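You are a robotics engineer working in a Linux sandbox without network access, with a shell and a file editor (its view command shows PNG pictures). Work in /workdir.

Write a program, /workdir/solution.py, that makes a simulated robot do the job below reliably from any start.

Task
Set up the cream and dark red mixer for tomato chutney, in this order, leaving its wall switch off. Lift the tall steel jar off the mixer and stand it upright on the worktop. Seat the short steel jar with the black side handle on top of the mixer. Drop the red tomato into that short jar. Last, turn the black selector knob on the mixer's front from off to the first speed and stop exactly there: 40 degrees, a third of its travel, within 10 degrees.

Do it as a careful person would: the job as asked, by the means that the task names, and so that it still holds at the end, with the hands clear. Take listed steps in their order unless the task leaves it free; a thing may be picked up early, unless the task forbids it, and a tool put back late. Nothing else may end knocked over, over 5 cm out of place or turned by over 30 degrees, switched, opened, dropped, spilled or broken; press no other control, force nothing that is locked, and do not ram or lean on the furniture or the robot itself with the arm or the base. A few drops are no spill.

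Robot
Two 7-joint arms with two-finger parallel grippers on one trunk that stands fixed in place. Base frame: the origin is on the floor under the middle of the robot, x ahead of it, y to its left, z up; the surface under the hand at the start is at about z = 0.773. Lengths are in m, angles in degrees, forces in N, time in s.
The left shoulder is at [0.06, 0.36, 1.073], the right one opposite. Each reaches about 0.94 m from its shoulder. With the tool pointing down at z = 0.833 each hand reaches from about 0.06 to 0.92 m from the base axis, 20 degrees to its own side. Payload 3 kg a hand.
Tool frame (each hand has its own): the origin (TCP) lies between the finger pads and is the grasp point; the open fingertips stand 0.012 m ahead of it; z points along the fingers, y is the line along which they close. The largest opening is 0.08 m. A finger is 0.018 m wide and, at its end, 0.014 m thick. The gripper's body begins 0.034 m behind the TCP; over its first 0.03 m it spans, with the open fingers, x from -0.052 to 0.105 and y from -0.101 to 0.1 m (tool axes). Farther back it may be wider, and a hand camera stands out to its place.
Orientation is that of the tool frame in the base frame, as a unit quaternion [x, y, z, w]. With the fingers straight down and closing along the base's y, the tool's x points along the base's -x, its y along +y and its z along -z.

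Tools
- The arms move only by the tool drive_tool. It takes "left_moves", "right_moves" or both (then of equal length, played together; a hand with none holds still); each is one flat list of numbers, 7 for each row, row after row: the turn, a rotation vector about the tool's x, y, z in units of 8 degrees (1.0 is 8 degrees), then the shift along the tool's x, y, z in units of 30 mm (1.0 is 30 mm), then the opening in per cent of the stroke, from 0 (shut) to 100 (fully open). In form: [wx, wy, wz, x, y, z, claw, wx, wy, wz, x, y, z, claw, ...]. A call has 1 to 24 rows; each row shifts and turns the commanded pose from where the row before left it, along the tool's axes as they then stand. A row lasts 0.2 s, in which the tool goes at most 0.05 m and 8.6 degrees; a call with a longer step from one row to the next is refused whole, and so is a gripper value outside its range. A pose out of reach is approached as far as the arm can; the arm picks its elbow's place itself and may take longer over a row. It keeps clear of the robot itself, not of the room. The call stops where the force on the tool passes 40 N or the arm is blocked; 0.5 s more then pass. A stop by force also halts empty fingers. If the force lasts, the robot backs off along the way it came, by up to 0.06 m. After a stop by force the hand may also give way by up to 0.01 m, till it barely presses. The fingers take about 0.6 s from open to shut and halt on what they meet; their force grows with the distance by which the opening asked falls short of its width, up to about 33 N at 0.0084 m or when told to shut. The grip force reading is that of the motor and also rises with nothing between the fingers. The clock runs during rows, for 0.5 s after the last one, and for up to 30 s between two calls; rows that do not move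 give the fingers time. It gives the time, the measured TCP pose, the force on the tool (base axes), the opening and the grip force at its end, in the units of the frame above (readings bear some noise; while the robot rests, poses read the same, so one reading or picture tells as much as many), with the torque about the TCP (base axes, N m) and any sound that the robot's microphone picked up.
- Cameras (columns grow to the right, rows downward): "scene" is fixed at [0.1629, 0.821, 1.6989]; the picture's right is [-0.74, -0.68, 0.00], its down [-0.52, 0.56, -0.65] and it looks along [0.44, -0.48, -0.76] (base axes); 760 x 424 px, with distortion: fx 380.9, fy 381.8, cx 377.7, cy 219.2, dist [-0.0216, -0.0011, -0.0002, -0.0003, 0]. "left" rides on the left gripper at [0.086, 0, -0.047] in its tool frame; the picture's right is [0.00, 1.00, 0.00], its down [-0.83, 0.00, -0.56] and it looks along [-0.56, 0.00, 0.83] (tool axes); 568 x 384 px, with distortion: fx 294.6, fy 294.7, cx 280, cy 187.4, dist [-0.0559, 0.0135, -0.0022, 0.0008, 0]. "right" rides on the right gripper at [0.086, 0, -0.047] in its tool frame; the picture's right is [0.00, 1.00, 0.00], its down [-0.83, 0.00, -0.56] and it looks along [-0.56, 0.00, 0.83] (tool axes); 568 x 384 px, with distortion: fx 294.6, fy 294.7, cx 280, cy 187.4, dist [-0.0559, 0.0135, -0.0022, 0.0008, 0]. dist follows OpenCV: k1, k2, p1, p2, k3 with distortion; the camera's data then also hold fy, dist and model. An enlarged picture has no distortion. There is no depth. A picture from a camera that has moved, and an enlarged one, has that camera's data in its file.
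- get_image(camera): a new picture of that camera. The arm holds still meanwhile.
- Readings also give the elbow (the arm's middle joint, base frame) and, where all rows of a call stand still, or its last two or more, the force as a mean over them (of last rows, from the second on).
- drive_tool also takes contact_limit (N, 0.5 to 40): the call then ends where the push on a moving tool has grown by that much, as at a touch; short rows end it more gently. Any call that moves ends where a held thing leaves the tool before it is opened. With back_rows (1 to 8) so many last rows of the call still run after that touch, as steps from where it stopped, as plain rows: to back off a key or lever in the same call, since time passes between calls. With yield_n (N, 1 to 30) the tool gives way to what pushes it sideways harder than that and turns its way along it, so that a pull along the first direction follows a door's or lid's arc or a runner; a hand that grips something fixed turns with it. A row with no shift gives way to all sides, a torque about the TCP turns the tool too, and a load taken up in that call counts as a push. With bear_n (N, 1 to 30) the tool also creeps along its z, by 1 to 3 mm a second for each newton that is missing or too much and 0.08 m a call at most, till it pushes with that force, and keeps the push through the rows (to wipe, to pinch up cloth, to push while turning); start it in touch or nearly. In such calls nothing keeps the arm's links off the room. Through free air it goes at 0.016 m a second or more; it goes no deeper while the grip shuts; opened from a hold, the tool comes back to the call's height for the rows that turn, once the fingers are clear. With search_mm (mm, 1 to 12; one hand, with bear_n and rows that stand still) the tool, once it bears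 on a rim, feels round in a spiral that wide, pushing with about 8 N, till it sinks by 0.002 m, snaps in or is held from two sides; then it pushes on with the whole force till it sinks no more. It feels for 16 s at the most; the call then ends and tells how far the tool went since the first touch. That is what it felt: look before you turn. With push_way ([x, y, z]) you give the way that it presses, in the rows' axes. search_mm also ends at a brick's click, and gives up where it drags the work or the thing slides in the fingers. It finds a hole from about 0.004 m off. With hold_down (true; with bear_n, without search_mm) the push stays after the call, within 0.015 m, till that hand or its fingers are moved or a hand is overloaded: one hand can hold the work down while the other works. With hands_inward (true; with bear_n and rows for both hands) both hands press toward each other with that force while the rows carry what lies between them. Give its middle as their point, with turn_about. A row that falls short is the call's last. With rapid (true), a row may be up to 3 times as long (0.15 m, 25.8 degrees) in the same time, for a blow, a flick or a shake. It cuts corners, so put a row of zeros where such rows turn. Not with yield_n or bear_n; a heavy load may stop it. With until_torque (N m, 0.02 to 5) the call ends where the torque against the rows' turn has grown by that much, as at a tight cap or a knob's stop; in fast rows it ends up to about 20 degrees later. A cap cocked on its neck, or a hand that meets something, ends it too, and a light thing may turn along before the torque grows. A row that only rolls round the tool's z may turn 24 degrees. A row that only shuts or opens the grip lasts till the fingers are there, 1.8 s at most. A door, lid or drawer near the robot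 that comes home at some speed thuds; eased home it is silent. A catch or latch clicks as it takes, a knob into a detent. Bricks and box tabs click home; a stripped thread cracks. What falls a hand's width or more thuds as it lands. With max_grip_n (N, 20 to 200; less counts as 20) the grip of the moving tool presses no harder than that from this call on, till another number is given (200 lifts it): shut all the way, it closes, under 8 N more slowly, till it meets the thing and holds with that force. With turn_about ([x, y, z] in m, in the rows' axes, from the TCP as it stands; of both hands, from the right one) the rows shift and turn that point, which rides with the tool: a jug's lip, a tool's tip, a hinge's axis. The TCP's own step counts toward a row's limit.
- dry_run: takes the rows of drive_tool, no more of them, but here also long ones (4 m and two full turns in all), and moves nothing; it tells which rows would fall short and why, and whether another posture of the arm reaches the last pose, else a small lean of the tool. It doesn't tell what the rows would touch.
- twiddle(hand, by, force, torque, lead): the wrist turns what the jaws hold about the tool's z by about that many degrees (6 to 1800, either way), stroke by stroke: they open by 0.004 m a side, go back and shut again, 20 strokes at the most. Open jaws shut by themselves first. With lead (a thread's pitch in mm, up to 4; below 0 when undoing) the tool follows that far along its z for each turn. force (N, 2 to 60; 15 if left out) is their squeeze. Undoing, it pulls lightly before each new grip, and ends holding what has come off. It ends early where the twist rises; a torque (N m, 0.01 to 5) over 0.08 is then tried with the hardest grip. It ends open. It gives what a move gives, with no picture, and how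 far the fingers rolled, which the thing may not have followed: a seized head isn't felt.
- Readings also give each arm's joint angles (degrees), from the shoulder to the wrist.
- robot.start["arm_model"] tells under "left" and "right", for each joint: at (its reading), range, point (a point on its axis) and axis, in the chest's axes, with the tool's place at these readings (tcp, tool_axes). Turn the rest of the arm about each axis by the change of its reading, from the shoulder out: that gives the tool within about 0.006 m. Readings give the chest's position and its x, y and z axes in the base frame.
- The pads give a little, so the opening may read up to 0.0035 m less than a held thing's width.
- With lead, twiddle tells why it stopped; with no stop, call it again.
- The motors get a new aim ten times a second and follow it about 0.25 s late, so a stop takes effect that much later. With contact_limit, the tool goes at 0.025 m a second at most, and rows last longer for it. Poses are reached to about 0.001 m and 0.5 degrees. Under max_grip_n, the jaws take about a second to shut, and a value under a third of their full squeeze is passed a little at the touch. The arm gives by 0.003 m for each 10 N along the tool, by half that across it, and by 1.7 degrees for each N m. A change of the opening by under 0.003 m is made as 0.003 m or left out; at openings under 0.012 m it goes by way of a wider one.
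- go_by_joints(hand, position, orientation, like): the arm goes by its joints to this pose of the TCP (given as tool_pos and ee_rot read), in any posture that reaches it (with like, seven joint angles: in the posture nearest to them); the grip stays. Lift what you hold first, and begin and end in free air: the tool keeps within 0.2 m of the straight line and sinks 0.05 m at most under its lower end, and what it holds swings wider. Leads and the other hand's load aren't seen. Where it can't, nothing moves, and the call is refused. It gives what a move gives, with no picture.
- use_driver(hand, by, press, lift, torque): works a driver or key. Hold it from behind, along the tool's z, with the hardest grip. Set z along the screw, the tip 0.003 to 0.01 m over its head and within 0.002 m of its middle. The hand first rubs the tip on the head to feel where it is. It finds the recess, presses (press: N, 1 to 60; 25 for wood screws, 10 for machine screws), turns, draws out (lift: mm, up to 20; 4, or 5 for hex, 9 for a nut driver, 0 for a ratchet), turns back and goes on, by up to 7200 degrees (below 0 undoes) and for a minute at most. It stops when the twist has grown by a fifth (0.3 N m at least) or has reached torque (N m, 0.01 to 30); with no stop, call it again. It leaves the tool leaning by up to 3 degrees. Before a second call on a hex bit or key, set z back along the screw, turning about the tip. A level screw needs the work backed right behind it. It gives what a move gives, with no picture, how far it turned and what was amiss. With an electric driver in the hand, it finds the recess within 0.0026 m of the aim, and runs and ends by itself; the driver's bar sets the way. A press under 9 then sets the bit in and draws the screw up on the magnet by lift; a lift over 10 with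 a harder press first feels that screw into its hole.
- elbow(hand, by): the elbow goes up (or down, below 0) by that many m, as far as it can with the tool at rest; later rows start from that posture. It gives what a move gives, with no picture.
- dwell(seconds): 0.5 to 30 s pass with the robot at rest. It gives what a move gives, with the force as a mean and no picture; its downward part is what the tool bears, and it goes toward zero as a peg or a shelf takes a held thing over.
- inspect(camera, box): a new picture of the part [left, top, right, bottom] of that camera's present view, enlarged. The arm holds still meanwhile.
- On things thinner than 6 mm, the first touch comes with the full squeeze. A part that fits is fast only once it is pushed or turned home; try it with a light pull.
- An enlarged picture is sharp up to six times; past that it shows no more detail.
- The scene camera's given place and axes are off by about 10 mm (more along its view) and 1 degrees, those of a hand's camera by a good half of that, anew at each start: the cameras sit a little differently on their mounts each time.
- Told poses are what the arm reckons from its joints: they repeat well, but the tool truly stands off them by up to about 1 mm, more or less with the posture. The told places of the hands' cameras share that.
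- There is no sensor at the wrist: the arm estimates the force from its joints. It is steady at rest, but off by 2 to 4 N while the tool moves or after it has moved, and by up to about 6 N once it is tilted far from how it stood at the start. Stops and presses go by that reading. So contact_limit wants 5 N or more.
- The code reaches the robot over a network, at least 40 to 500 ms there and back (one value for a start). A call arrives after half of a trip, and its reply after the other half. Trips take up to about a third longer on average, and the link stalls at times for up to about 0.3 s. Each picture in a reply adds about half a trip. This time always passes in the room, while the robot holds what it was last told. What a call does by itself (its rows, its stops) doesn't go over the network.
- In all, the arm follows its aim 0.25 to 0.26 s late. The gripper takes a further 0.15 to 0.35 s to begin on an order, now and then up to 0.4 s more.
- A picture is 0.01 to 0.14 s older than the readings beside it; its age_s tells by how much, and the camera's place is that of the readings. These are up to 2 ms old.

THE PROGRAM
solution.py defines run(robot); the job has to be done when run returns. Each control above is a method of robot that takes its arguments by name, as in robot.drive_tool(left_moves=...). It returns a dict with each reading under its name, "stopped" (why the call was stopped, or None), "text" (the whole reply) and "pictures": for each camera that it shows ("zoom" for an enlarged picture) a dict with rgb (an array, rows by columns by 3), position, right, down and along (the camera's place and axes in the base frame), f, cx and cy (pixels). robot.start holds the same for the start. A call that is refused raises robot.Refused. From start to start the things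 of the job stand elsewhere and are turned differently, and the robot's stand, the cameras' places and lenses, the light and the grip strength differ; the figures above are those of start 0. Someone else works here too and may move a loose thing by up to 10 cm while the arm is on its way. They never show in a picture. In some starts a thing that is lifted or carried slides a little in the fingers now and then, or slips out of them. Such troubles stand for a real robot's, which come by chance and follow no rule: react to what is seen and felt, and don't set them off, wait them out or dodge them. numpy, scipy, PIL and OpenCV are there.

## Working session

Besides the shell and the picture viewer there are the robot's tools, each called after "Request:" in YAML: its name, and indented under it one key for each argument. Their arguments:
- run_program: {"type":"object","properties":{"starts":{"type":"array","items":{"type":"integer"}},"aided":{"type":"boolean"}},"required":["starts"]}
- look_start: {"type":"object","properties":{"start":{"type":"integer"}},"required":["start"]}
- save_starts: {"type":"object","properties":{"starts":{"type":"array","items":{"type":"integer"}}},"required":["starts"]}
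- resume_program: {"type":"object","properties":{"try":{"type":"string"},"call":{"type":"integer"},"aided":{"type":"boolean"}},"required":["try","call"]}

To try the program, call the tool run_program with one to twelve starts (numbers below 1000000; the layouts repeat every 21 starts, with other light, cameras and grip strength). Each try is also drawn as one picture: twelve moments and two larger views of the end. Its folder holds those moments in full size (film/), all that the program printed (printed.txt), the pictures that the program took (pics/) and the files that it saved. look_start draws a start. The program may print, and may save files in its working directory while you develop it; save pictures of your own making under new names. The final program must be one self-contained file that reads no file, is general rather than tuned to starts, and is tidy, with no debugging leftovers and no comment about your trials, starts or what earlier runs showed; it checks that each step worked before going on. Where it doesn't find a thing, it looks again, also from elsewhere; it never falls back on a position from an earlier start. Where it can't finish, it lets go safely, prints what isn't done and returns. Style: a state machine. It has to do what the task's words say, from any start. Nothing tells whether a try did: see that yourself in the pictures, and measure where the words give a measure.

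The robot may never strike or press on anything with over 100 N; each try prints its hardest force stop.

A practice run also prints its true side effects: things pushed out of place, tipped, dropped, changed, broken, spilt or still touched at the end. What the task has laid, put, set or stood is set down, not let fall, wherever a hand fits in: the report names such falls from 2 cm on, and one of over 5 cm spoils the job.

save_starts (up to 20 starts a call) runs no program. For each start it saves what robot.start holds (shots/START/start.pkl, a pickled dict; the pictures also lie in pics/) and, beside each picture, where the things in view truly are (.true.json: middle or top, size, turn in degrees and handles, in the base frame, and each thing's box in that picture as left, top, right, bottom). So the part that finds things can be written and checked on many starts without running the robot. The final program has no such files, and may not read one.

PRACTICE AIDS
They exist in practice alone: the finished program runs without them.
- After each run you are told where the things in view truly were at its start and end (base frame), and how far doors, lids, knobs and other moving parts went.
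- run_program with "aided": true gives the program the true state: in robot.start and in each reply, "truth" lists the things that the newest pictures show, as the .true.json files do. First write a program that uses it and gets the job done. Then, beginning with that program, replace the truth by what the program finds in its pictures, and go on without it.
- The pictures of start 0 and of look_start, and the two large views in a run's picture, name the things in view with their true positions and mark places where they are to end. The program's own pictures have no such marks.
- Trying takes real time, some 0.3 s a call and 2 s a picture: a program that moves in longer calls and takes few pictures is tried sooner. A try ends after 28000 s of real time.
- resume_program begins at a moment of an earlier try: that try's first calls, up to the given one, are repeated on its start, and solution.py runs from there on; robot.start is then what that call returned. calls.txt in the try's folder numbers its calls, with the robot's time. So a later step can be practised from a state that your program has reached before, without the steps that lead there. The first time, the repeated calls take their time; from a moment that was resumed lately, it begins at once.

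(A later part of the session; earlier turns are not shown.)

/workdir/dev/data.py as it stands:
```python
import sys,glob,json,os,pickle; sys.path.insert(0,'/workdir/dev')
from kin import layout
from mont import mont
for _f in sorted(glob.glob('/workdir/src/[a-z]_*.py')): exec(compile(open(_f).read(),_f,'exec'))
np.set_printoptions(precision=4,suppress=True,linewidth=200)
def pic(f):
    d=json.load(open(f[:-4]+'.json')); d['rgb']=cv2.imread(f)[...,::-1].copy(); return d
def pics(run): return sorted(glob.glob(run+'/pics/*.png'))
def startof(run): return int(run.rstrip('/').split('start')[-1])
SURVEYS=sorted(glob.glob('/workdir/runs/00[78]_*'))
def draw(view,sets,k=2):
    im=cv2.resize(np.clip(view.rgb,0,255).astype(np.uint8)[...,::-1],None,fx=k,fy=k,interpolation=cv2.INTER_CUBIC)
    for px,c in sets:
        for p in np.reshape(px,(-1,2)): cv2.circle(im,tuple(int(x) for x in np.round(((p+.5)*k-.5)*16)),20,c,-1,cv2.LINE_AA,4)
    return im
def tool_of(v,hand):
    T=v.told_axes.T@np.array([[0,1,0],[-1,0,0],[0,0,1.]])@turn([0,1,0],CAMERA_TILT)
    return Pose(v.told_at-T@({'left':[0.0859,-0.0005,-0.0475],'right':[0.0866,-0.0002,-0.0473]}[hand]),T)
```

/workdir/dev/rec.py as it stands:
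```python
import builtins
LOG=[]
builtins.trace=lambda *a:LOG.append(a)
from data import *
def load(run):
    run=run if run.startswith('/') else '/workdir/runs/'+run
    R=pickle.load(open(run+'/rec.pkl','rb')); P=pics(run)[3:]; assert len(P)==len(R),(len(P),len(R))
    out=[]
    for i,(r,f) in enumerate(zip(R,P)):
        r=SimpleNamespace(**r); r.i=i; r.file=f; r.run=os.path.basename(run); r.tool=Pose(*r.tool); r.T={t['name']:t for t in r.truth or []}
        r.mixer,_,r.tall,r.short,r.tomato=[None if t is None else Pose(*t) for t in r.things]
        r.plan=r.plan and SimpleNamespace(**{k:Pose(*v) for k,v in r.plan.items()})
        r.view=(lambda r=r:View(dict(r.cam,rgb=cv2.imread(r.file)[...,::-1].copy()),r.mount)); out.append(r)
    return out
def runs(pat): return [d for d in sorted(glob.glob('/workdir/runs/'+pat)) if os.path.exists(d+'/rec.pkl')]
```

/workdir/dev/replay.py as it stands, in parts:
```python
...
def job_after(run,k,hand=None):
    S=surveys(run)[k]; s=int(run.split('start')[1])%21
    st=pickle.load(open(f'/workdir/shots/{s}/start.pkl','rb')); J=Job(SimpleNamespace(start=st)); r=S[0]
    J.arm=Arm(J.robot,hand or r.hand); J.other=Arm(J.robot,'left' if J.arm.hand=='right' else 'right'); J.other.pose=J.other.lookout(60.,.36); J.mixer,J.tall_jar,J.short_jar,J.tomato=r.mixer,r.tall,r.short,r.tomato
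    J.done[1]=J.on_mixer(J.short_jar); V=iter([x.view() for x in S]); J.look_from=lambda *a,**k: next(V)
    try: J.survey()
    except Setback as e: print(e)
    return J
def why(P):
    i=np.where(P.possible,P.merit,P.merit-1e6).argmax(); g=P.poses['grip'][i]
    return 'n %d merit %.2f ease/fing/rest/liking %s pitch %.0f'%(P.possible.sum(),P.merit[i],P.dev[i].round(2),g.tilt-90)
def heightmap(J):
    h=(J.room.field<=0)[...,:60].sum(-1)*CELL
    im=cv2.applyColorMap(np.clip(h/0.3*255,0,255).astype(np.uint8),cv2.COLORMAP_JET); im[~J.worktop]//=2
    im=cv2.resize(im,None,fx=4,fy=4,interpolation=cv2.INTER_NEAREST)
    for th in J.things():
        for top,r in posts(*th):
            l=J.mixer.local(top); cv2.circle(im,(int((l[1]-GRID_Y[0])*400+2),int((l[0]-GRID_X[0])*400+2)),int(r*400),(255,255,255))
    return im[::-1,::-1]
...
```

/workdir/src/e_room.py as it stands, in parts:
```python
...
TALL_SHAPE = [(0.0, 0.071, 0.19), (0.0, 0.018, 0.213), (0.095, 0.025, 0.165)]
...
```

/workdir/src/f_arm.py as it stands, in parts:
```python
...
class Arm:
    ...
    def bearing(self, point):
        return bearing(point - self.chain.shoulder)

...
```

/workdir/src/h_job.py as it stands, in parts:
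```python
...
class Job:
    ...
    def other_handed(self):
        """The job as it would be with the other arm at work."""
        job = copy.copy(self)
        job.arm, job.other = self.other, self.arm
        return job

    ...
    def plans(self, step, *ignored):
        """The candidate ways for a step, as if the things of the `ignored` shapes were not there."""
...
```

Request:
resume_program:
  try: "056_start210"
  call: 120

```text
start 210: the program ran to its end; ended at 401 s after 97 calls; force stops 0; side effects: none; picture: runs/057_start210/film.png
truly, at the start (base frame, m): tall mixer jar middle [0.861, -0.07, 1.018], turned 7.0 degrees; main worktop top [0.545, 0.699, 0.773], turned 7.0 degrees; small mixer jar middle [0.641, -0.106, 0.826], turned 91.0 degrees; mixer jar seat top [0.837, -0.073, 0.933], turned 7.0 degrees; ripe tomato middle [0.448, 0.106, 0.791], turned -83.0 degrees; mixer speed knob middle [0.726, -0.086, 0.841], turned to 0.0 degrees (shut 0.0, open 120.0); puri press lid middle [0.6, 0.375, 0.897], turned to 110.0 degrees (shut 0.0, open 110.0); pressure cooker lid middle [0.622, -0.447, 1.069], turned 157.0 degrees; brass mortar middle [0.58, 0.229, 0.816], turned 7.0 degrees; brass pestle middle [0.692, 0.212, 0.861], turned 7.0 degrees; tall mixer jar lid middle [0.837, -0.073, 1.125], turned 7.0 degrees; pressure cooker middle [0.633, -0.451, 0.97], turned 157.0 degrees; kadhi ladle middle [0.908, 0.379, 1.248], turned -83.0 degrees; peeled chikoo middle [0.688, 0.349, 0.796], turned 4.0 degrees; small steel bowl middle [0.696, 0.355, 0.788], turned 94.0 degrees; small mixer jar lid middle [0.381, 0.377, 0.794], turned 7.0 degrees
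truly, at the end (base frame, m): tall mixer jar middle [0.358, 0.204, 0.858], turned 34.0 degrees; main worktop top [0.545, 0.699, 0.773], turned 7.0 degrees; small mixer jar middle [0.818, -0.057, 0.986], turned 139.0 degrees; mixer jar seat top [0.837, -0.073, 0.933], turned 7.0 degrees; ripe tomato middle [0.503, 0.263, 0.791], turned -149.0 degrees; mixer speed knob middle [0.726, -0.086, 0.841], turned to 0.0 degrees (shut 0.0, open 120.0); tall mixer jar lid middle [0.338, 0.19, 0.965], turned 34.0 degrees
truly, parts that move: mixer speed knob turns from 0 (shut) to 120 (open) degrees: 0 at the start, 0 to 0 on the way, 0 at the end; puri press lid turns from 0 (shut) to 110 (open) degrees: 110 at the start, 110 to 110 on the way, 110 at the end; mixer wall switch turns from -11 (shut) to 11 (open) degrees: -11 at the start, -11 to -11 on the way, -11 at the end; top ladle drawer slides from 0 (shut) to 430 (open) mm: 31.4 at the start, 31.4 to 31.4 on the way, 31.4 at the end; large burner knob turns from 0 (shut) to 160 (open) degrees: 0 at the start, 0 to 0 on the way, 0 at the end; puri press lever turns from 0 (shut) to 120 (open) degrees: 120 at the start, 120 to 120 on the way, 120 at the end
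Setback in find_mixer: the mixer was not seen
Setback in take_tomato: there is no way to drop the tomato into the short jar
Setback in take_tomato: there is no way to drop the tomato into the short jar
Setback in take_tomato: there is no way to drop the tomato into the short jar
Setback in take_tomato: there is no way to drop the tomato into the short jar
Setback in take_tomato: there is no way to drop the tomato into the short jar
Not done: drop the tomato into the short jar
Not done: turn the knob to the first speed
```

```bash
cd /workdir; cat > dev/br.sh <<'E'
#!/bin/sh
grep "^STATE [cpf]\|^plan \|^options\|^SETBACK\|^squeeze\|^mixer\|TOUCHX\|REFUSED\|jar down\|thud\|left the tool" /workdir/runs/$1/log.txt | grep -v choose_step | sed 's/np.float64//g; s/array//g; s/ q \[[^]]*\]//' | cut -c1-${2:-170}
E
chmod +x dev/br.sh; dev/br.sh 057_start210
```

```text
STATE find_mixer
SETBACK the mixer was not seen
STATE find_mixer
STATE park_other_arm
STATE calibrate
mixer [ 0.837  -0.0726  0.7726] 6.7011 3 2 [-0.0036 -0.0087  0.0031 -0.0012 -0.0058  0.0091]
options {'take_tomato': (-inf), 'change_arms': (-inf), 'take_tall_jar': (-inf)}
plan drop the tomato into the short jar 3024 -8201.2764 -90.0 -1.6791 -1.375 [('grip', (50.0), (2.0)), ('place', (55.0), (110.0))]
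SETBACK there is no way to drop the tomato into the short jar
options {'take_tomato': (-inf), 'change_arms': (-inf), 'take_tall_jar': (-inf)}
plan drop the tomato into the short jar 3024 -8198.4285 -90.0 -1.6616 -1.375 [('grip', (50.0), (2.0)), ('place', (55.0), (110.0))]
SETBACK there is no way to drop the tomato into the short jar
options {'take_tomato': (-inf), 'change_arms': (-inf), 'take_tall_jar': (-inf)}
plan drop the tomato into the short jar 3024 -8200.5697 -90.0 -1.6748 -1.375 [('grip', (50.0), (2.0)), ('place', (55.0), (110.0))]
SETBACK there is no way to drop the tomato into the short jar
options {'take_tomato': (-inf), 'change_arms': (-inf), 'take_tall_jar': (-inf)}
plan drop the tomato into the short jar 3024 -8203.2863 -90.0 -1.691 -1.375 [('grip', (50.0), (2.0)), ('place', (55.0), (110.0))]
SETBACK there is no way to drop the tomato into the short jar
options {'take_tomato': (-inf), 'change_arms': (-inf), 'take_tall_jar': (-inf)}
plan drop the tomato into the short jar 3024 -8196.0516 -90.0 -1.6464 -1.375 [('grip', (50.0), (2.0)), ('place', (55.0), (110.0))]
SETBACK there is no way to drop the tomato into the short jar
```

```bash
cd /workdir/dev; cat > /tmp/t8.py <<'E'
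from replay import *
J=job_after('057_start210',0)
for K in (J,J.other_handed()):
    for ig in ((),(TALL_SHAPE,)):
        P=K.plans(2,*ig); i=P.merit.argmax(); print(K.arm.hand,len(ig),why(P),bearing(P.poses['grip'][i].axes[:,1]).round(), bearing(P.poses['grip'][i].axes[:,2]).round(),'ease>0',(P.dev[:,0]>0).sum(),'fing',((P.dev[:,0]>0)&(P.dev[:,1]>-.25)).sum())
cv2.imwrite('/tmp/m.png',heightmap(J))
E
PYTHONPATH=.:$PYTHONPATH python /tmp/t8.py
```

```text
Traceback (most recent call last):
  File "/tmp/t8.py", line 2, in <module>
    J=job_after('057_start210',0)
  File "/workdir/dev/replay.py", line 13, in job_after
    S=surveys(run)[k]; s=int(run.split('start')[1])%21
      ~~~~~~~^^^^^
  File "/workdir/dev/replay.py", line 4, in surveys
    R=load(run); out=[]; i=0
  File "/workdir/dev/rec.py", line 7, in load
    R=pickle.load(open(run+'/rec.pkl','rb')); P=pics(run)[3:]; assert len(P)==len(R),(len(P),len(R))
                                                                      ^^^^^^^^^^^^^^
AssertionError: (47, 50)
```

View /tmp/m.png

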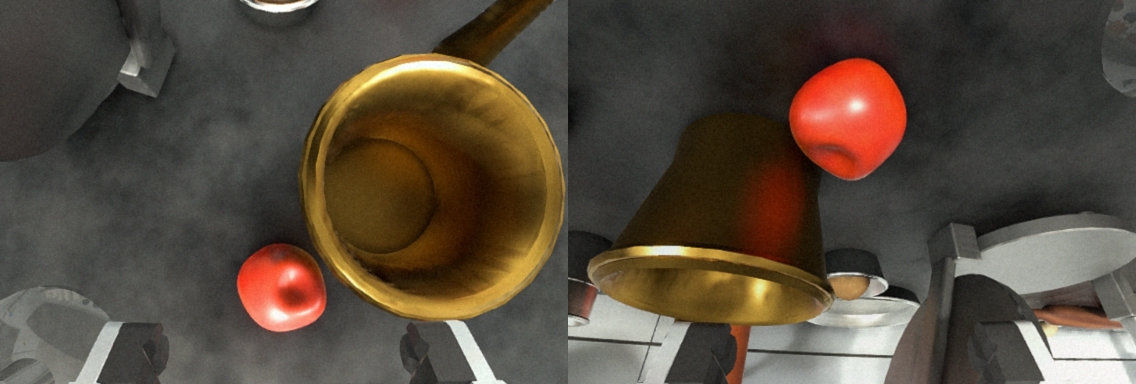

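```bash
cd /workdir/dev; sed -i 's/P=pics(run)\[3:\];/P=pics(run)[-len(R):];/' rec.py; PYTHONPATH=.:$PYTHONPATH python /tmp/t8.py
```

```text
right 0 n 0 merit -13.32 ease/fing/rest/liking [12.63 -0.3  -0.95 -0.23] pitch 80 114.0 -35.0 ease>0 621 fing 123
right 1 n 0 merit -3.04 ease/fing/rest/liking [15.73 -0.26  0.11 -0.17] pitch 60 -65.0 25.0 ease>0 621 fing 123
left 0 n 0 merit -15.10 ease/fing/rest/liking [14.14 -0.61 -0.92 -0.32] pitch 60 -106.0 138.0 ease>0 57 fing 13
left 1 n 0 merit -15.10 ease/fing/rest/liking [14.14 -0.61 -0.92 -0.32] pitch 60 -106.0 138.0 ease>0 57 fing 13
```

View /tmp/m.png

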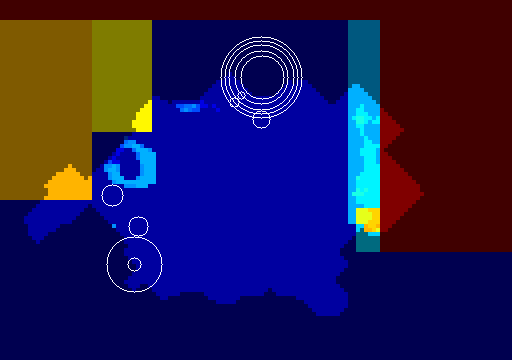

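Request:
run_program:
  starts: [219,221,222,223,224,225,226,227,228,229,230]

```text
start 219: the program ran to its end; ended at 377 s after 182 calls; force stops 0; side effects: none; picture: runs/058_start219/film.png
truly, at the start (base frame, m): tall mixer jar middle [0.86, 0.08, 1.029], turned 5.0 degrees; main worktop top [0.563, 0.856, 0.783], turned 5.0 degrees; small mixer jar middle [0.581, 0.221, 0.836], turned 135.0 degrees; mixer jar seat top [0.836, 0.078, 0.943], turned 5.0 degrees; ripe tomato middle [0.398, 0.306, 0.801], turned 40.0 degrees; mixer speed knob middle [0.725, 0.068, 0.851], turned to 0.0 degrees (shut 0.0, open 120.0); puri press lid middle [0.61, 0.532, 0.907], turned to 110.0 degrees (shut 0.0, open 110.0); pressure cooker lid middle [0.612, -0.291, 1.079], turned 155.0 degrees; tea pan middle [0.668, -0.56, 0.966], turned -175.0 degrees; small burner knob middle [0.503, -0.575, 0.841], turned to 0.0 degrees (shut 0.0, open 160.0); large burner knob middle [0.487, -0.4, 0.841], turned to 0.0 degrees (shut 0.0, open 160.0); pressure cooker middle [0.623, -0.296, 0.981], turned 155.0 degrees; brass mortar middle [0.586, 0.386, 0.826], turned 5.0 degrees; brass pestle middle [0.699, 0.366, 0.871], turned 5.0 degrees; kadhi ladle middle [0.918, 0.527, 1.258], turned -85.0 degrees; medium burner knob middle [0.519, -0.751, 0.841], turned to 0.0 degrees (shut 0.0, open 160.0)
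truly, at the end (base frame, m): tall mixer jar middle [0.411, -0.102, 0.869], turned 1.0 degrees; main worktop top [0.563, 0.856, 0.783], turned 5.0 degrees; small mixer jar middle [0.843, 0.102, 0.996], turned 70.0 degrees; ripe tomato middle [0.815, 0.077, 0.998], turned 88.0 degrees; mixer speed knob middle [0.725, 0.068, 0.851], turned to 39.8 degrees (shut 0.0, open 120.0); mixer grinder middle [0.836, 0.078, 0.874], turned -85.0 degrees; mixer grinder plug middle [1.006, -0.047, 0.958], turned -85.0 degrees; pressure cooker lid middle [0.612, -0.291, 1.079], turned 155.0 degrees; tall mixer jar lid middle [0.387, -0.102, 0.975], turned 1.0 degrees; peppercorn cup middle [0.77, 0.253, 0.821], turned 11.0 degrees; pressure cooker middle [0.623, -0.296, 0.981], turned 155.0 degrees; mixer wall switch middle [1.007, -0.127, 0.963], turned to -11.0 degrees (shut -11.0, open 11.0); mixer grinder cord middle [0.983, -0.005, 0.819]; brass pestle middle [0.699, 0.366, 0.871], turned 5.0 degrees
truly, parts that move: mixer speed knob turns from 0 (shut) to 120 (open) degrees: 0 at the start, 0 to 39.8 on the way, 39.8 at the end; puri press lid turns from 0 (shut) to 110 (open) degrees: 110 at the start, 110 to 110 on the way, 110 at the end; small burner knob turns from 0 (shut) to 160 (open) degrees: 0 at the start, 0 to 0 on the way, 0 at the end; large burner knob turns from 0 (shut) to 160 (open) degrees: 0 at the start, 0 to 0 on the way, 0 at the end; medium burner knob turns from 0 (shut) to 160 (open) degrees: 0 at the start, 0 to 0 on the way, 0 at the end; mixer wall switch turns from -11 (shut) to 11 (open) degrees: -11 at the start, -11 to -11 on the way, -11 at the end; mixer coupler turns from 0 (shut) to 360 (open) degrees: -0 at the start, -0 to -0 on the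 way, -0 at the end; coconut scraper crank turns from 0 (shut) to 360 (open) degrees: -0.4 at the start, -0.4 to -0.4 on the way, -0.4 at the end

start 221: the program ran to its end; ended at 389 s after 187 calls; force stops 0; side effects: none; picture: runs/058_start221/film.png
truly, at the start (base frame, m): tall mixer jar middle [0.908, -0.376, 1.012], turned 2.0 degrees; main worktop top [0.653, 0.414, 0.767], turned 2.0 degrees; small mixer jar middle [0.539, -0.416, 0.82], turned 129.0 degrees; mixer jar seat top [0.884, -0.377, 0.927], turned 2.0 degrees; ripe tomato middle [0.386, -0.273, 0.785], turned 144.0 degrees; mixer speed knob middle [0.772, -0.382, 0.835], turned to 0.0 degrees (shut 0.0, open 120.0); puri press lid middle [0.683, 0.088, 0.891], turned to 110.0 degrees (shut 0.0, open 110.0); brass mortar middle [0.651, -0.056, 0.81], turned 2.0 degrees; brass pestle middle [0.762, -0.082, 0.854], turned 2.0 degrees; small mixer jar lid middle [0.465, 0.107, 0.788], turned 2.0 degrees; peeled chikoo middle [0.768, 0.055, 0.79], turned -1.0 degrees
truly, at the end (base frame, m): tall mixer jar middle [0.535, -0.176, 0.852], turned -19.0 degrees; main worktop top [0.653, 0.414, 0.767], turned 2.0 degrees; small mixer jar middle [0.865, -0.395, 0.98], turned -138.0 degrees; mixer jar seat top [0.884, -0.377, 0.927], turned 2.0 degrees; ripe tomato middle [0.899, -0.39, 0.98], turned -130.0 degrees; mixer speed knob middle [0.772, -0.382, 0.835], turned to 40.8 degrees (shut 0.0, open 120.0); mixer grinder middle [0.884, -0.377, 0.858], turned -88.0 degrees; tall mixer jar lid middle [0.512, -0.168, 0.958], turned -19.0 degrees; mixer grinder plug middle [1.047, -0.511, 0.942], turned -88.0 degrees; peppercorn cup middle [0.828, -0.199, 0.805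], turned 8.0 degrees; pressure cooker lid middle [0.641, -0.733, 1.062], turned 152.0 degrees; mixer wall switch middle [1.044, -0.591, 0.946], turned to -11.0 degrees (shut -11.0, open 11.0); pressure cooker middle [0.652, -0.739, 0.964], turned 152.0 degrees; brass pestle middle [0.762, -0.082, 0.854], turned 2.0 degrees; mixer grinder cord middle [1.027, -0.468, 0.803]
truly, parts that move: mixer speed knob turns from 0 (shut) to 120 (open) degrees: 0 at the start, 0 to 40.8 on the way, 40.8 at the end; puri press lid turns from 0 (shut) to 110 (open) degrees: 110 at the start, 110 to 110 on the way, 110 at the end; mixer wall switch turns from -11 (shut) to 11 (open) degrees: -11 at the start, -11 to -11 on the way, -11 at the end; top ladle drawer slides from 0 (shut) to 430 (open) mm: 76 at the start, 76 to 76 on the way, 76 at the end; mixer coupler turns from 0 (shut) to 360 (open) degrees: 0 at the start, 0 to 0 on the way, 0 at the end; coconut scraper crank turns from 0 (shut) to 360 (open) degrees: -0.4 at the start, -0.4 to -0.4 on the way, -0.4 at the end
Setback in take_tomato: a move was stopped

start 222: the program ran to its end; ended at 308 s after 155 calls; force stops 0; side effects: none; picture: runs/058_start222/film.png
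truly, at the start (base frame, m): tall mixer jar middle [0.919, -0.123, 1.022], turned 4.0 degrees; main worktop top [0.644, 0.661, 0.777], turned 4.0 degrees; small mixer jar middle [0.517, 0.0, 0.829], turned -146.0 degrees; mixer jar seat top [0.894, -0.125, 0.937], turned 4.0 degrees; ripe tomato middle [0.472, -0.138, 0.795], turned 94.0 degrees; mixer speed knob middle [0.783, -0.132, 0.845], turned to 0.0 degrees (shut 0.0, open 120.0); tall mixer jar lid middle [0.894, -0.125, 1.128], turned 4.0 degrees; puri press lid middle [0.682, 0.335, 0.901], turned to 110.0 degrees (shut 0.0, open 110.0); kadhi ladle middle [0.99, 0.322, 1.251], turned -86.0 degrees; pressure cooker lid middle [0.66, -0.487, 1.072], turned 154.0 degrees; flour sieve middle [0.981, 0.439, 1.307], turned -86.0 degrees; pressure cooker middle [0.671, -0.492, 0.974], turned 154.0 degrees; brass pestle middle [0.766, 0.168, 0.864], turned 4.0 degrees; bhaji masher middle [0.972, 0.556, 1.26], turned -86.0 degrees; brass mortar middle [0.654, 0.191, 0.82], turned 4.0 degrees
truly, at the end (base frame, m): tall mixer jar middle [0.455, 0.185, 0.862], turned 43.0 degrees; main worktop top [0.644, 0.661, 0.777], turned 4.0 degrees; small mixer jar middle [0.872, -0.134, 0.989], turned -169.0 degrees; mixer jar seat top [0.894, -0.125, 0.937], turned 4.0 degrees; ripe tomato middle [0.913, -0.125, 0.994], turned 91.0 degrees; mixer speed knob middle [0.783, -0.132, 0.845], turned to 40.3 degrees (shut 0.0, open 120.0); mixer grinder middle [0.894, -0.125, 0.868], turned -86.0 degrees; peppercorn cup middle [0.834, 0.052, 0.815], turned 9.0 degrees; mixer grinder plug middle [1.061, -0.255, 0.952], turned -86.0 degrees; pressure cooker lid middle [0.66, -0.487, 1.072], turned 154.0 degrees; brass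 pestle middle [0.766, 0.168, 0.864], turned 4.0 degrees; pressure cooker middle [0.671, -0.492, 0.974], turned 154.0 degrees; mixer wall switch middle [1.06, -0.335, 0.956], turned to -11.0 degrees (shut -11.0, open 11.0); mixer grinder cord middle [1.04, -0.212, 0.813]; brass mortar middle [0.654, 0.191, 0.82], turned 4.0 degrees; tall mixer jar lid middle [0.437, 0.168, 0.968], turned 43.0 degrees
truly, parts that move: mixer speed knob turns from 0 (shut) to 120 (open) degrees: 0 at the start, 0 to 40.3 on the way, 40.3 at the end; puri press lid turns from 0 (shut) to 110 (open) degrees: 110 at the start, 110 to 110 on the way, 110 at the end; mixer wall switch turns from -11 (shut) to 11 (open) degrees: -11 at the start, -11 to -11 on the way, -11 at the end; mixer coupler turns from 0 (shut) to 360 (open) degrees: -0 at the start, -0 to -0 on the way, -0 at the end; top ladle drawer slides from 0 (shut) to 430 (open) mm: 0 at the start, 0 to 0 on the way, 0 at the end; coconut scraper crank turns from 0 (shut) to 360 (open) degrees: -0.4 at the start, -0.4 to -0.4 on the way, -0.4 at the end; middle ladle drawer slides from 0 (shut) to 430 (open) mm: 0 at the start, 0 to 0 on the way, 0 at the end

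start 223: the program ran to its end; ended at 254 s after 128 calls; force stops 0; side effects: wet jar tipped; wet jar was dropped, not set down; picture: runs/058_start223/film.png
truly, at the start (base frame, m): tall mixer jar middle [0.833, -0.376, 1.029], turned -1.0 degrees; main worktop top [0.628, 0.429, 0.783], turned -1.0 degrees; small mixer jar middle [0.512, -0.166, 0.836], turned 175.0 degrees; mixer jar seat top [0.808, -0.375, 0.943], turned -1.0 degrees; ripe tomato middle [0.439, -0.302, 0.801], turned 110.0 degrees; mixer speed knob middle [0.697, -0.373, 0.851], turned to 0.0 degrees (shut 0.0, open 120.0); tall mixer jar lid middle [0.808, -0.375, 1.135], turned -1.0 degrees; puri press lid middle [0.637, 0.102, 0.907], turned to 110.0 degrees (shut 0.0, open 110.0); kadhi ladle middle [0.942, 0.061, 1.258], turned -91.0 degrees; pressure cooker lid middle [0.543, -0.715, 1.079], turned 149.0 degrees
truly, at the end (base frame, m): tall mixer jar middle [0.355, -0.566, 0.831], turned -99.0 degrees; main worktop top [0.628, 0.429, 0.783], turned -1.0 degrees; small mixer jar middle [0.512, -0.166, 0.836], turned 175.0 degrees; mixer jar seat top [0.808, -0.375, 0.943], turned -1.0 degrees; ripe tomato middle [0.439, -0.302, 0.801], turned 110.0 degrees; mixer speed knob middle [0.697, -0.373, 0.851], turned to -0.0 degrees (shut 0.0, open 120.0)
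truly, parts that move: mixer speed knob turns from 0 (shut) to 120 (open) degrees: 0 at the start, 0 to 0 on the way, -0 at the end; puri press lid turns from 0 (shut) to 110 (open) degrees: 110 at the start, 110 to 110 on the way, 110 at the end; mixer wall switch turns from -11 (shut) to 11 (open) degrees: -11 at the start, -11 to -11 on the way, -11 at the end; coconut scraper crank turns from 0 (shut) to 360 (open) degrees: -0.4 at the start, -0.4 to -0.4 on the way, -0.4 at the end; mixer coupler turns from 0 (shut) to 360 (open) degrees: 0 at the start, 0 to 0 on the way, 0 at the end
Setback in stand_tall_jar: a move was stopped
Setback in stand_tall_jar: a move was stopped
Setback in choose_step: nothing was found to stand the tall jar on the worktop
Setback in choose_step: nothing was found to stand the tall jar on the worktop
Setback in choose_step: nothing was found to stand the tall jar on the worktop
Setback in choose_step: nothing was found to stand the tall jar on the worktop
Not done: stand the tall jar on the worktop
Not done: seat the short jar on the mixer
Not done: drop the tomato into the short jar
Not done: turn the knob to the first speed

start 224: the program ran to its end; ended at 401 s after 188 calls; force stops 0; side effects: none; picture: runs/058_start224/film.png
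truly, at the start (base frame, m): tall mixer jar middle [0.831, -0.167, 1.015], turned -4.0 degrees; main worktop top [0.669, 0.648, 0.769], turned -4.0 degrees; small mixer jar middle [0.552, -0.056, 0.822], turned 85.0 degrees; mixer jar seat top [0.806, -0.165, 0.929], turned -4.0 degrees; ripe tomato middle [0.391, 0.169, 0.787], turned 42.0 degrees; mixer speed knob middle [0.695, -0.156, 0.837], turned to 0.0 degrees (shut 0.0, open 120.0); pressure cooker lid middle [0.524, -0.49, 1.065], turned 146.0 degrees; puri press lid middle [0.661, 0.321, 0.893], turned to 110.0 degrees (shut 0.0, open 110.0); tall mixer jar lid middle [0.806, -0.165, 1.121], turned -4.0 degrees; pressure cooker middle [0.534, -0.497, 0.967], turned 146.0 degrees; brass mortar middle [0.612, 0.181, 0.812], turned -4.0 degrees; small mixer jar lid middle [0.446, 0.365, 0.79], turned -4.0 degrees; brass pestle middle [0.72, 0.143, 0.857], turned -4.0 degrees; peeled chikoo middle [0.742, 0.278, 0.793], turned -7.0 degrees; kadhi ladle middle [0.963, 0.265, 1.244], turned -94.0 degrees; puri press lever middle [0.687, 0.622, 0.946], turned to 120.0 degrees (shut 0.0, open 120.0)
truly, at the end (base frame, m): tall mixer jar middle [0.397, 0.018, 0.855], turned 30.0 degrees; main worktop top [0.669, 0.648, 0.769], turned -4.0 degrees; small mixer jar middle [0.799, -0.143, 0.982], turned 108.0 degrees; mixer jar seat top [0.806, -0.165, 0.929], turned -4.0 degrees; mixer speed knob middle [0.695, -0.156, 0.837], turned to 40.5 degrees (shut 0.0, open 120.0); mixer grinder middle [0.806, -0.165, 0.86], turned -94.0 degrees; peppercorn cup middle [0.771, 0.019, 0.807], turned 1.0 degrees; tall mixer jar lid middle [0.376, 0.006, 0.961], turned 30.0 degrees; mixer grinder plug middle [0.953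, -0.316, 0.944], turned -94.0 degrees; pressure cooker lid middle [0.524, -0.49, 1.065], turned 146.0 degrees; brass pestle middle [0.72, 0.143, 0.857], turned -4.0 degrees; mixer wall switch middle [0.941, -0.396, 0.949], turned to -11.0 degrees (shut -11.0, open 11.0); pressure cooker middle [0.534, -0.497, 0.967], turned 146.0 degrees; mixer grinder cord middle [0.938, -0.271, 0.805]; brass mortar middle [0.612, 0.181, 0.812], turned -4.0 degrees
truly, parts that move: mixer speed knob turns from 0 (shut) to 120 (open) degrees: 0 at the start, 0 to 40.5 on the way, 40.5 at the end; puri press lid turns from 0 (shut) to 110 (open) degrees: 110 at the start, 110 to 110 on the way, 110 at the end; puri press lever turns from 0 (shut) to 120 (open) degrees: 120 at the start, 120 to 120 on the way, 120 at the end; mixer wall switch turns from -11 (shut) to 11 (open) degrees: -11 at the start, -11 to -11 on the way, -11 at the end; coconut scraper crank turns from 0 (shut) to 360 (open) degrees: -0.4 at the start, -0.4 to -0.4 on the way, -0.4 at the end; mixer coupler turns from 0 (shut) to 360 (open) degrees: -0 at the start, -0 to -0 on the way, -0 at the end
Setback in take_tomato: a move was stopped

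start 225: the program ran to its end; ended at 321 s after 155 calls; force stops 0; side effects: none; picture: runs/058_start225/film.png
truly, at the start (base frame, m): tall mixer jar middle [0.898, 0.043, 1.029], turned 2.0 degrees; main worktop top [0.648, 0.835, 0.784], turned 2.0 degrees; small mixer jar middle [0.608, 0.147, 0.837], turned 96.0 degrees; ripe tomato middle [0.507, 0.367, 0.802], turned -99.0 degrees; mixer speed knob middle [0.762, 0.038, 0.852], turned to 0.0 degrees (shut 0.0, open 120.0); tall mixer jar lid middle [0.874, 0.042, 1.136], turned 2.0 degrees; pressure cooker lid middle [0.628, -0.313, 1.08], turned 152.0 degrees; pressure cooker middle [0.639, -0.318, 0.981], turned 152.0 degrees
truly, at the end (base frame, m): tall mixer jar middle [0.5, -0.095, 0.869], turned -9.0 degrees; main worktop top [0.648, 0.835, 0.784], turned 2.0 degrees; small mixer jar middle [0.882, 0.063, 0.997], turned 66.0 degrees; ripe tomato middle [0.886, 0.036, 0.998], turned -115.0 degrees; mixer speed knob middle [0.762, 0.038, 0.852], turned to 40.1 degrees (shut 0.0, open 120.0); mixer grinder middle [0.874, 0.042, 0.875], turned -88.0 degrees; tall mixer jar lid middle [0.476, -0.091, 0.976], turned -9.0 degrees; peppercorn cup middle [0.819, 0.22, 0.822], turned 7.0 degrees; mixer grinder plug middle [1.036, -0.093, 0.959], turned -88.0 degrees; pressure cooker lid middle [0.628, -0.313, 1.08], turned 152.0 degrees; mixer wall switch middle [1.033, -0.173, 0.964], turned to -11.0 degrees (shut -11.0, open 11.0); brass pestle middle [0.754, 0.338, 0.872], turned 2.0 degrees; pressure cooker middle [0.639, -0.318, 0.981], turned 152.0 degrees; mixer grinder cord middle [1.016, -0.05, 0.82]; brass mortar middle [0.643, 0.365, 0.827], turned 2.0 degrees
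truly, parts that move: mixer speed knob turns from 0 (shut) to 120 (open) degrees: 0 at the start, 0 to 40.1 on the way, 40.1 at the end; mixer wall switch turns from -11 (shut) to 11 (open) degrees: -11 at the start, -11 to -11 on the way, -11 at the end; coconut scraper crank turns from 0 (shut) to 360 (open) degrees: -0.4 at the start, -0.4 to -0.4 on the way, -0.4 at the end; large burner knob turns from 0 (shut) to 160 (open) degrees: 0 at the start, 0 to 0 on the way, 0 at the end; top ladle drawer slides from 0 (shut) to 430 (open) mm: 0 at the start, 0 to 0 on the way, 0 at the end; mixer coupler turns from 0 (shut) to 360 (open) degrees: -0 at the start, -0 to -0 on the way, -0 at the end; puri press lid turns from 0 (shut) to 110 (open) degrees: 110 at the start, 110 to 110 on the way, 110 at the end

start 226: the program ran to its end; ended at 333 s after 154 calls; force stops 0; side effects: none; picture: runs/058_start226/film.png
truly, at the start (base frame, m): tall mixer jar middle [0.894, -0.362, 1.013], turned -1.0 degrees; main worktop top [0.685, 0.442, 0.767], turned -1.0 degrees; small mixer jar middle [0.639, -0.24, 0.82], turned -2.0 degrees; mixer jar seat top [0.87, -0.362, 0.927], turned -1.0 degrees; ripe tomato middle [0.425, -0.309, 0.785], turned 117.0 degrees; mixer speed knob middle [0.758, -0.36, 0.835], turned to 0.0 degrees (shut 0.0, open 120.0); puri press lid middle [0.696, 0.114, 0.891], turned to 110.0 degrees (shut 0.0, open 110.0); tall mixer jar lid middle [0.87, -0.362, 1.119], turned -1.0 degrees
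truly, at the end (base frame, m): tall mixer jar middle [0.487, -0.478, 0.853], turned -17.0 degrees; main worktop top [0.685, 0.442, 0.767], turned -1.0 degrees; small mixer jar middle [0.892, -0.351, 0.98], turned 32.0 degrees; mixer jar seat top [0.87, -0.362, 0.927], turned -1.0 degrees; ripe tomato middle [0.862, -0.382, 0.991], turned 148.0 degrees; mixer speed knob middle [0.758, -0.36, 0.835], turned to 40.4 degrees (shut 0.0, open 120.0); mixer grinder middle [0.87, -0.362, 0.858], turned -91.0 degrees; tall mixer jar lid middle [0.464, -0.471, 0.959], turned -17.0 degrees; peppercorn cup middle [0.824, -0.181, 0.805], turned 4.0 degrees; mixer grinder plug middle [1.025, -0.505, 0.942], turned -91.0 degrees; pressure cooker lid middle [0.607, -0.703, 1.063], turned 149.0 degrees; mixer wall switch middle [1.018, -0.585, 0.947], turned to -11.0 degrees (shut -11.0, open 11.0); brass pestle middle [0.766, -0.06, 0.855], turned -1.0 degrees; pressure cooker middle [0.617, -0.71, 0.965], turned 149.0 degrees; mixer grinder cord middle [1.008, -0.461, 0.803]; brass mortar middle [0.656, -0.028, 0.81], turned -1.0 degrees
truly, parts that move: mixer speed knob turns from 0 (shut) to 120 (open) degrees: 0 at the start, 0 to 40.5 on the way, 40.4 at the end; puri press lid turns from 0 (shut) to 110 (open) degrees: 110 at the start, 110 to 110 on the way, 110 at the end; mixer wall switch turns from -11 (shut) to 11 (open) degrees: -11 at the start, -11 to -11 on the way, -11 at the end; large burner knob turns from 0 (shut) to 160 (open) degrees: 0 at the start, 0 to 0 on the way, 0 at the end; mixer coupler turns from 0 (shut) to 360 (open) degrees: 0 at the start, 0 to 0 on the way, 0 at the end; coconut scraper crank turns from 0 (shut) to 360 (open) degrees: -0.4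 at the start, -0.4 to -0.4 on the way, -0.4 at the end

start 227: the program ran to its end; ended at 831 s after 351 calls; force stops 0; side effects: none; picture: runs/058_start227/film.png
truly, at the start (base frame, m): tall mixer jar middle [0.873, -0.059, 1.029], turned 7.0 degrees; main worktop top [0.559, 0.711, 0.784], turned 7.0 degrees; small mixer jar middle [0.439, 0.075, 0.837], turned -15.0 degrees; ripe tomato middle [0.496, -0.208, 0.802], turned 49.0 degrees; mixer speed knob middle [0.738, -0.074, 0.852], turned to 0.0 degrees (shut 0.0, open 120.0); pressure cooker lid middle [0.633, -0.435, 1.08], turned 157.0 degrees; tall mixer jar lid middle [0.849, -0.062, 1.136], turned 7.0 degrees; pressure cooker middle [0.644, -0.44, 0.981], turned 157.0 degrees; puri press lid middle [0.614, 0.387, 0.908], turned to 110.0 degrees (shut 0.0, open 110.0)
truly, at the end (base frame, m): tall mixer jar middle [0.351, 0.218, 0.869], turned 50.0 degrees; main worktop top [0.559, 0.711, 0.784], turned 7.0 degrees; small mixer jar middle [0.857, -0.083, 0.997], turned -73.0 degrees; ripe tomato middle [0.869, -0.05, 0.998], turned -10.0 degrees; mixer speed knob middle [0.738, -0.074, 0.852], turned to 39.9 degrees (shut 0.0, open 120.0); mixer grinder middle [0.849, -0.062, 0.875], turned -83.0 degrees; peppercorn cup middle [0.78, 0.112, 0.822], turned 12.0 degrees; mixer grinder plug middle [1.022, -0.183, 0.959], turned -83.0 degrees; pressure cooker lid middle [0.633, -0.435, 1.08], turned 157.0 degrees; brass pestle middle [0.706, 0.224, 0.872], turned 7.0 degrees; mixer wall switch middle [1.025, -0.263, 0.963], turned to -11.0 degrees (shut -11.0, open 11.0); pressure cooker middle [0.644, -0.44, 0.981], turned 157.0 degrees; mixer grinder cord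 middle [0.999, -0.141, 0.82]; brass mortar middle [0.593, 0.241, 0.827], turned 7.0 degrees
truly, parts that move: mixer speed knob turns from 0 (shut) to 120 (open) degrees: 0 at the start, 0 to 39.9 on the way, 39.9 at the end; puri press lid turns from 0 (shut) to 110 (open) degrees: 110 at the start, 110 to 110 on the way, 110 at the end; mixer wall switch turns from -11 (shut) to 11 (open) degrees: -11 at the start, -11 to -11 on the way, -11 at the end; coconut scraper crank turns from 0 (shut) to 360 (open) degrees: -0.4 at the start, -0.4 to -0.4 on the way, -0.4 at the end; mixer coupler turns from 0 (shut) to 360 (open) degrees: -0 at the start, -0 to -0 on the way, -0 at the end; top ladle drawer slides from 0 (shut) to 430 (open) mm: 0 at the start, 0 to 0 on the way, 0 at the end
Setback in seat_short_jar: the short jar does not go into its seat
Setback in seat_short_jar: the short jar does not go into its seat

start 228: the program ran to its end; ended at 339 s after 155 calls; force stops 0; side effects: none; picture: runs/058_start228/film.png
truly, at the start (base frame, m): tall mixer jar middle [0.873, -0.141, 1.028], turned -1.0 degrees; main worktop top [0.666, 0.663, 0.783], turned -1.0 degrees; small mixer jar middle [0.634, -0.101, 0.835], turned 63.0 degrees; mixer jar seat top [0.849, -0.141, 0.943], turned -1.0 degrees; ripe tomato middle [0.432, 0.193, 0.801], turned -68.0 degrees; mixer speed knob middle [0.737, -0.138, 0.851], turned to 0.0 degrees (shut 0.0, open 120.0); tall mixer jar lid middle [0.849, -0.141, 1.134], turned -1.0 degrees; puri press lid middle [0.676, 0.336, 0.907], turned to 110.0 degrees (shut 0.0, open 110.0); pressure cooker lid middle [0.584, -0.482, 1.078], turned 149.0 degrees; pressure cooker middle [0.595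, -0.488, 0.98], turned 149.0 degrees; brass mortar middle [0.636, 0.194, 0.826], turned -1.0 degrees; kadhi ladle middle [0.982, 0.296, 1.257], turned -91.0 degrees; brass pestle middle [0.745, 0.161, 0.87], turned -1.0 degrees; puri press lever middle [0.686, 0.638, 0.959], turned to 120.0 degrees (shut 0.0, open 120.0); small mixer jar lid middle [0.46, 0.368, 0.804], turned -1.0 degrees; flour sieve middle [0.983, 0.413, 1.313], turned -91.0 degrees
truly, at the end (base frame, m): tall mixer jar middle [0.533, 0.052, 0.868], turned 10.0 degrees; main worktop top [0.666, 0.663, 0.783], turned -1.0 degrees; small mixer jar middle [0.852, -0.116, 0.995], turned 83.0 degrees; mixer jar seat top [0.849, -0.141, 0.943], turned -1.0 degrees; mixer speed knob middle [0.737, -0.139, 0.851], turned to 40.1 degrees (shut 0.0, open 120.0); mixer grinder middle [0.849, -0.141, 0.874], turned -91.0 degrees; mixer grinder plug middle [1.004, -0.284, 0.958], turned -91.0 degrees; peppercorn cup middle [0.804, 0.04, 0.821], turned 4.0 degrees; mixer wall switch middle [0.996, -0.364, 0.962], turned to -11.0 degrees (shut -11.0, open 11.0); brass pestle middle [0.745, 0.161, 0.87], turned -1.0 degrees; mixer grinder cord middle [0.986, -0.24, 0.819]
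truly, parts that move: mixer speed knob turns from 0 (shut) to 120 (open) degrees: 0 at the start, 0 to 40.1 on the way, 40.1 at the end; puri press lid turns from 0 (shut) to 110 (open) degrees: 110 at the start, 110 to 110 on the way, 110 at the end; puri press lever turns from 0 (shut) to 120 (open) degrees: 120 at the start, 120 to 120 on the way, 120 at the end; mixer wall switch turns from -11 (shut) to 11 (open) degrees: -11 at the start, -11 to -11 on the way, -11 at the end; top ladle drawer slides from 0 (shut) to 430 (open) mm: 62 at the start, 62 to 62 on the way, 62 at the end; mixer coupler turns from 0 (shut) to 360 (open) degrees: -0 at the start, -0 to -0 on the way, -0 at the end; coconut scraper crank turns from 0 (shut) to 360 (open) degrees: -0.4 at the start, -0.4 to -0.4 on the way, -0.4 at the end

start 229: the program ran to its end; ended at 384 s after 155 calls; force stops 0; side effects: none; picture: runs/058_start229/film.png
truly, at the start (base frame, m): tall mixer jar middle [0.842, -0.204, 1.023], turned -2.0 degrees; main worktop top [0.651, 0.604, 0.778], turned -2.0 degrees; small mixer jar middle [0.539, -0.037, 0.83], turned -5.0 degrees; ripe tomato middle [0.319, 0.116, 0.796], turned 108.0 degrees; mixer speed knob middle [0.707, -0.199, 0.845], turned to 0.0 degrees (shut 0.0, open 120.0); puri press lid middle [0.655, 0.276, 0.901], turned to 110.0 degrees (shut 0.0, open 110.0); flour sieve middle [0.963, 0.348, 1.307], turned -92.0 degrees; tall mixer jar lid middle [0.818, -0.203, 1.129], turned -2.0 degrees; kadhi ladle middle [0.959, 0.231, 1.252], turned -92.0 degrees; pressure cooker lid middle [0.547, -0.539, 1.073], turned 148.0 degrees; bhaji masher middle [0.966, 0.465, 1.26], turned -92.0 degrees; puri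 press lever middle [0.67, 0.578, 0.954], turned to 120.0 degrees (shut 0.0, open 120.0); pressure cooker middle [0.558, -0.545, 0.975], turned 148.0 degrees
truly, at the end (base frame, m): tall mixer jar middle [0.392, -0.257, 0.863], turned -39.0 degrees; main worktop top [0.651, 0.604, 0.778], turned -2.0 degrees; small mixer jar middle [0.843, -0.195, 0.99], turned 20.0 degrees; mixer speed knob middle [0.706, -0.199, 0.845], turned to 40.3 degrees (shut 0.0, open 120.0); mixer grinder middle [0.818, -0.203, 0.868], turned -92.0 degrees; tall mixer jar lid middle [0.373, -0.241, 0.969], turned -39.0 degrees; peppercorn cup middle [0.776, -0.021, 0.815], turned 3.0 degrees; mixer grinder plug middle [0.97, -0.35, 0.952], turned -92.0 degrees; pressure cooker lid middle [0.547, -0.539, 1.073], turned 148.0 degrees; brass pestle middle [0.72, 0.101, 0.865], turned -2.0 degrees; mixer wall switch middle [0.961, -0.429, 0.957], turned to -11.0 degrees (shut -11.0, open 11.0); pressure cooker middle [0.558, -0.545, 0.975], turned 148.0 degrees; mixer grinder cord middle [0.953, -0.305, 0.813]; brass mortar middle [0.612, 0.135, 0.82], turned -2.0 degrees
truly, parts that move: mixer speed knob turns from 0 (shut) to 120 (open) degrees: 0 at the start, 0 to 40.3 on the way, 40.3 at the end; puri press lid turns from 0 (shut) to 110 (open) degrees: 110 at the start, 110 to 110 on the way, 110 at the end; puri press lever turns from 0 (shut) to 120 (open) degrees: 120 at the start, 120 to 120 on the way, 120 at the end; mixer wall switch turns from -11 (shut) to 11 (open) degrees: -11 at the start, -11 to -11 on the way, -11 at the end; coconut scraper crank turns from 0 (shut) to 360 (open) degrees: -0.4 at the start, -0.4 to -0.4 on the way, -0.4 at the end; top ladle drawer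 slides from 0 (shut) to 430 (open) mm: 0 at the start, 0 to 0 on the way, 0 at the end; mixer coupler turns from 0 (shut) to 360 (open) degrees: -0 at the start, -0 to -0 on the way, -0 at the end; right pot cupboard door turns from 0 (shut) to 105 (open) degrees: 0 at the start, 0 to 0 on the way, 0 at the end

start 230: the program ran to its end; ended at 327 s after 155 calls; force stops 0; side effects: none; picture: runs/058_start230/film.png
truly, at the start (base frame, m): tall mixer jar middle [0.86, -0.006, 1.028], turned 5.0 degrees; main worktop top [0.568, 0.772, 0.783], turned 5.0 degrees; small mixer jar middle [0.506, -0.073, 0.836], turned -150.0 degrees; mixer jar seat top [0.836, -0.008, 0.943], turned 5.0 degrees; ripe tomato middle [0.59, 0.175, 0.801], turned -38.0 degrees; mixer speed knob middle [0.725, -0.018, 0.851], turned to 0.0 degrees (shut 0.0, open 120.0); pressure cooker lid middle [0.61, -0.375, 1.079], turned 155.0 degrees; tall mixer jar lid middle [0.836, -0.008, 1.135], turned 5.0 degrees; pressure cooker middle [0.621, -0.38, 0.98], turned 155.0 degrees; puri press lid middle [0.613, 0.447, 0.907], turned to 110.0 degrees (shut 0.0, open 110.0); kadhi ladle middle [0.921, 0.441, 1.258], turned -85.0 degrees; brass pestle middle [0.701, 0.281, 0.871], turned 5.0 degrees; brass mortar middle [0.588, 0.302, 0.826], turned 5.0 degrees; flour sieve middle [0.91, 0.557, 1.313], turned -85.0 degrees; coconut scraper crank middle [0.889, 0.377, 0.923], turned to -0.4 degrees (shut 0.0, open 360.0); mixer grinder middle [0.836, -0.008, 0.874], turned -85.0 degrees
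truly, at the end (base frame, m): tall mixer jar middle [0.365, 0.289, 0.868], turned 46.0 degrees; main worktop top [0.568, 0.772, 0.783], turned 5.0 degrees; small mixer jar middle [0.838, -0.03, 0.996], turned -91.0 degrees; mixer jar seat top [0.836, -0.008, 0.943], turned 5.0 degrees; ripe tomato middle [0.856, 0.001, 1.0], turned -49.0 degrees; mixer speed knob middle [0.725, -0.018, 0.851], turned to 40.5 degrees (shut 0.0, open 120.0); mixer grinder middle [0.836, -0.008, 0.874], turned -85.0 degrees; peppercorn cup middle [0.772, 0.167, 0.821], turned 10.0 degrees; mixer grinder plug middle [1.005, -0.134, 0.958], turned -85.0 degrees; pressure cooker lid middle [0.61, -0.375, 1.079], turned 155.0 degrees; brass pestle middle [0.701, 0.281, 0.871], turned 5.0 degrees; mixer wall switch middle [1.006, -0.214, 0.963], turned to -11.0 degrees (shut -11.0, open 11.0); pressure cooker middle [0.621, -0.38, 0.98], turned 155.0 degrees; mixer grinder cord middle [0.983, -0.092, 0.819]; brass mortar middle [0.588, 0.302, 0.826], turned 5.0 degrees
truly, parts that move: mixer speed knob turns from 0 (shut) to 120 (open) degrees: 0 at the start, 0 to 40.5 on the way, 40.5 at the end; puri press lid turns from 0 (shut) to 110 (open) degrees: 110 at the start, 110 to 110 on the way, 110 at the end; coconut scraper crank turns from 0 (shut) to 360 (open) degrees: -0.4 at the start, -0.4 to -0.4 on the way, -0.4 at the end; mixer wall switch turns from -11 (shut) to 11 (open) degrees: -11 at the start, -11 to -11 on the way, -11 at the end; mixer coupler turns from 0 (shut) to 360 (open) degrees: 0 at the start, 0 to 0 on the way, 0 at the end
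```

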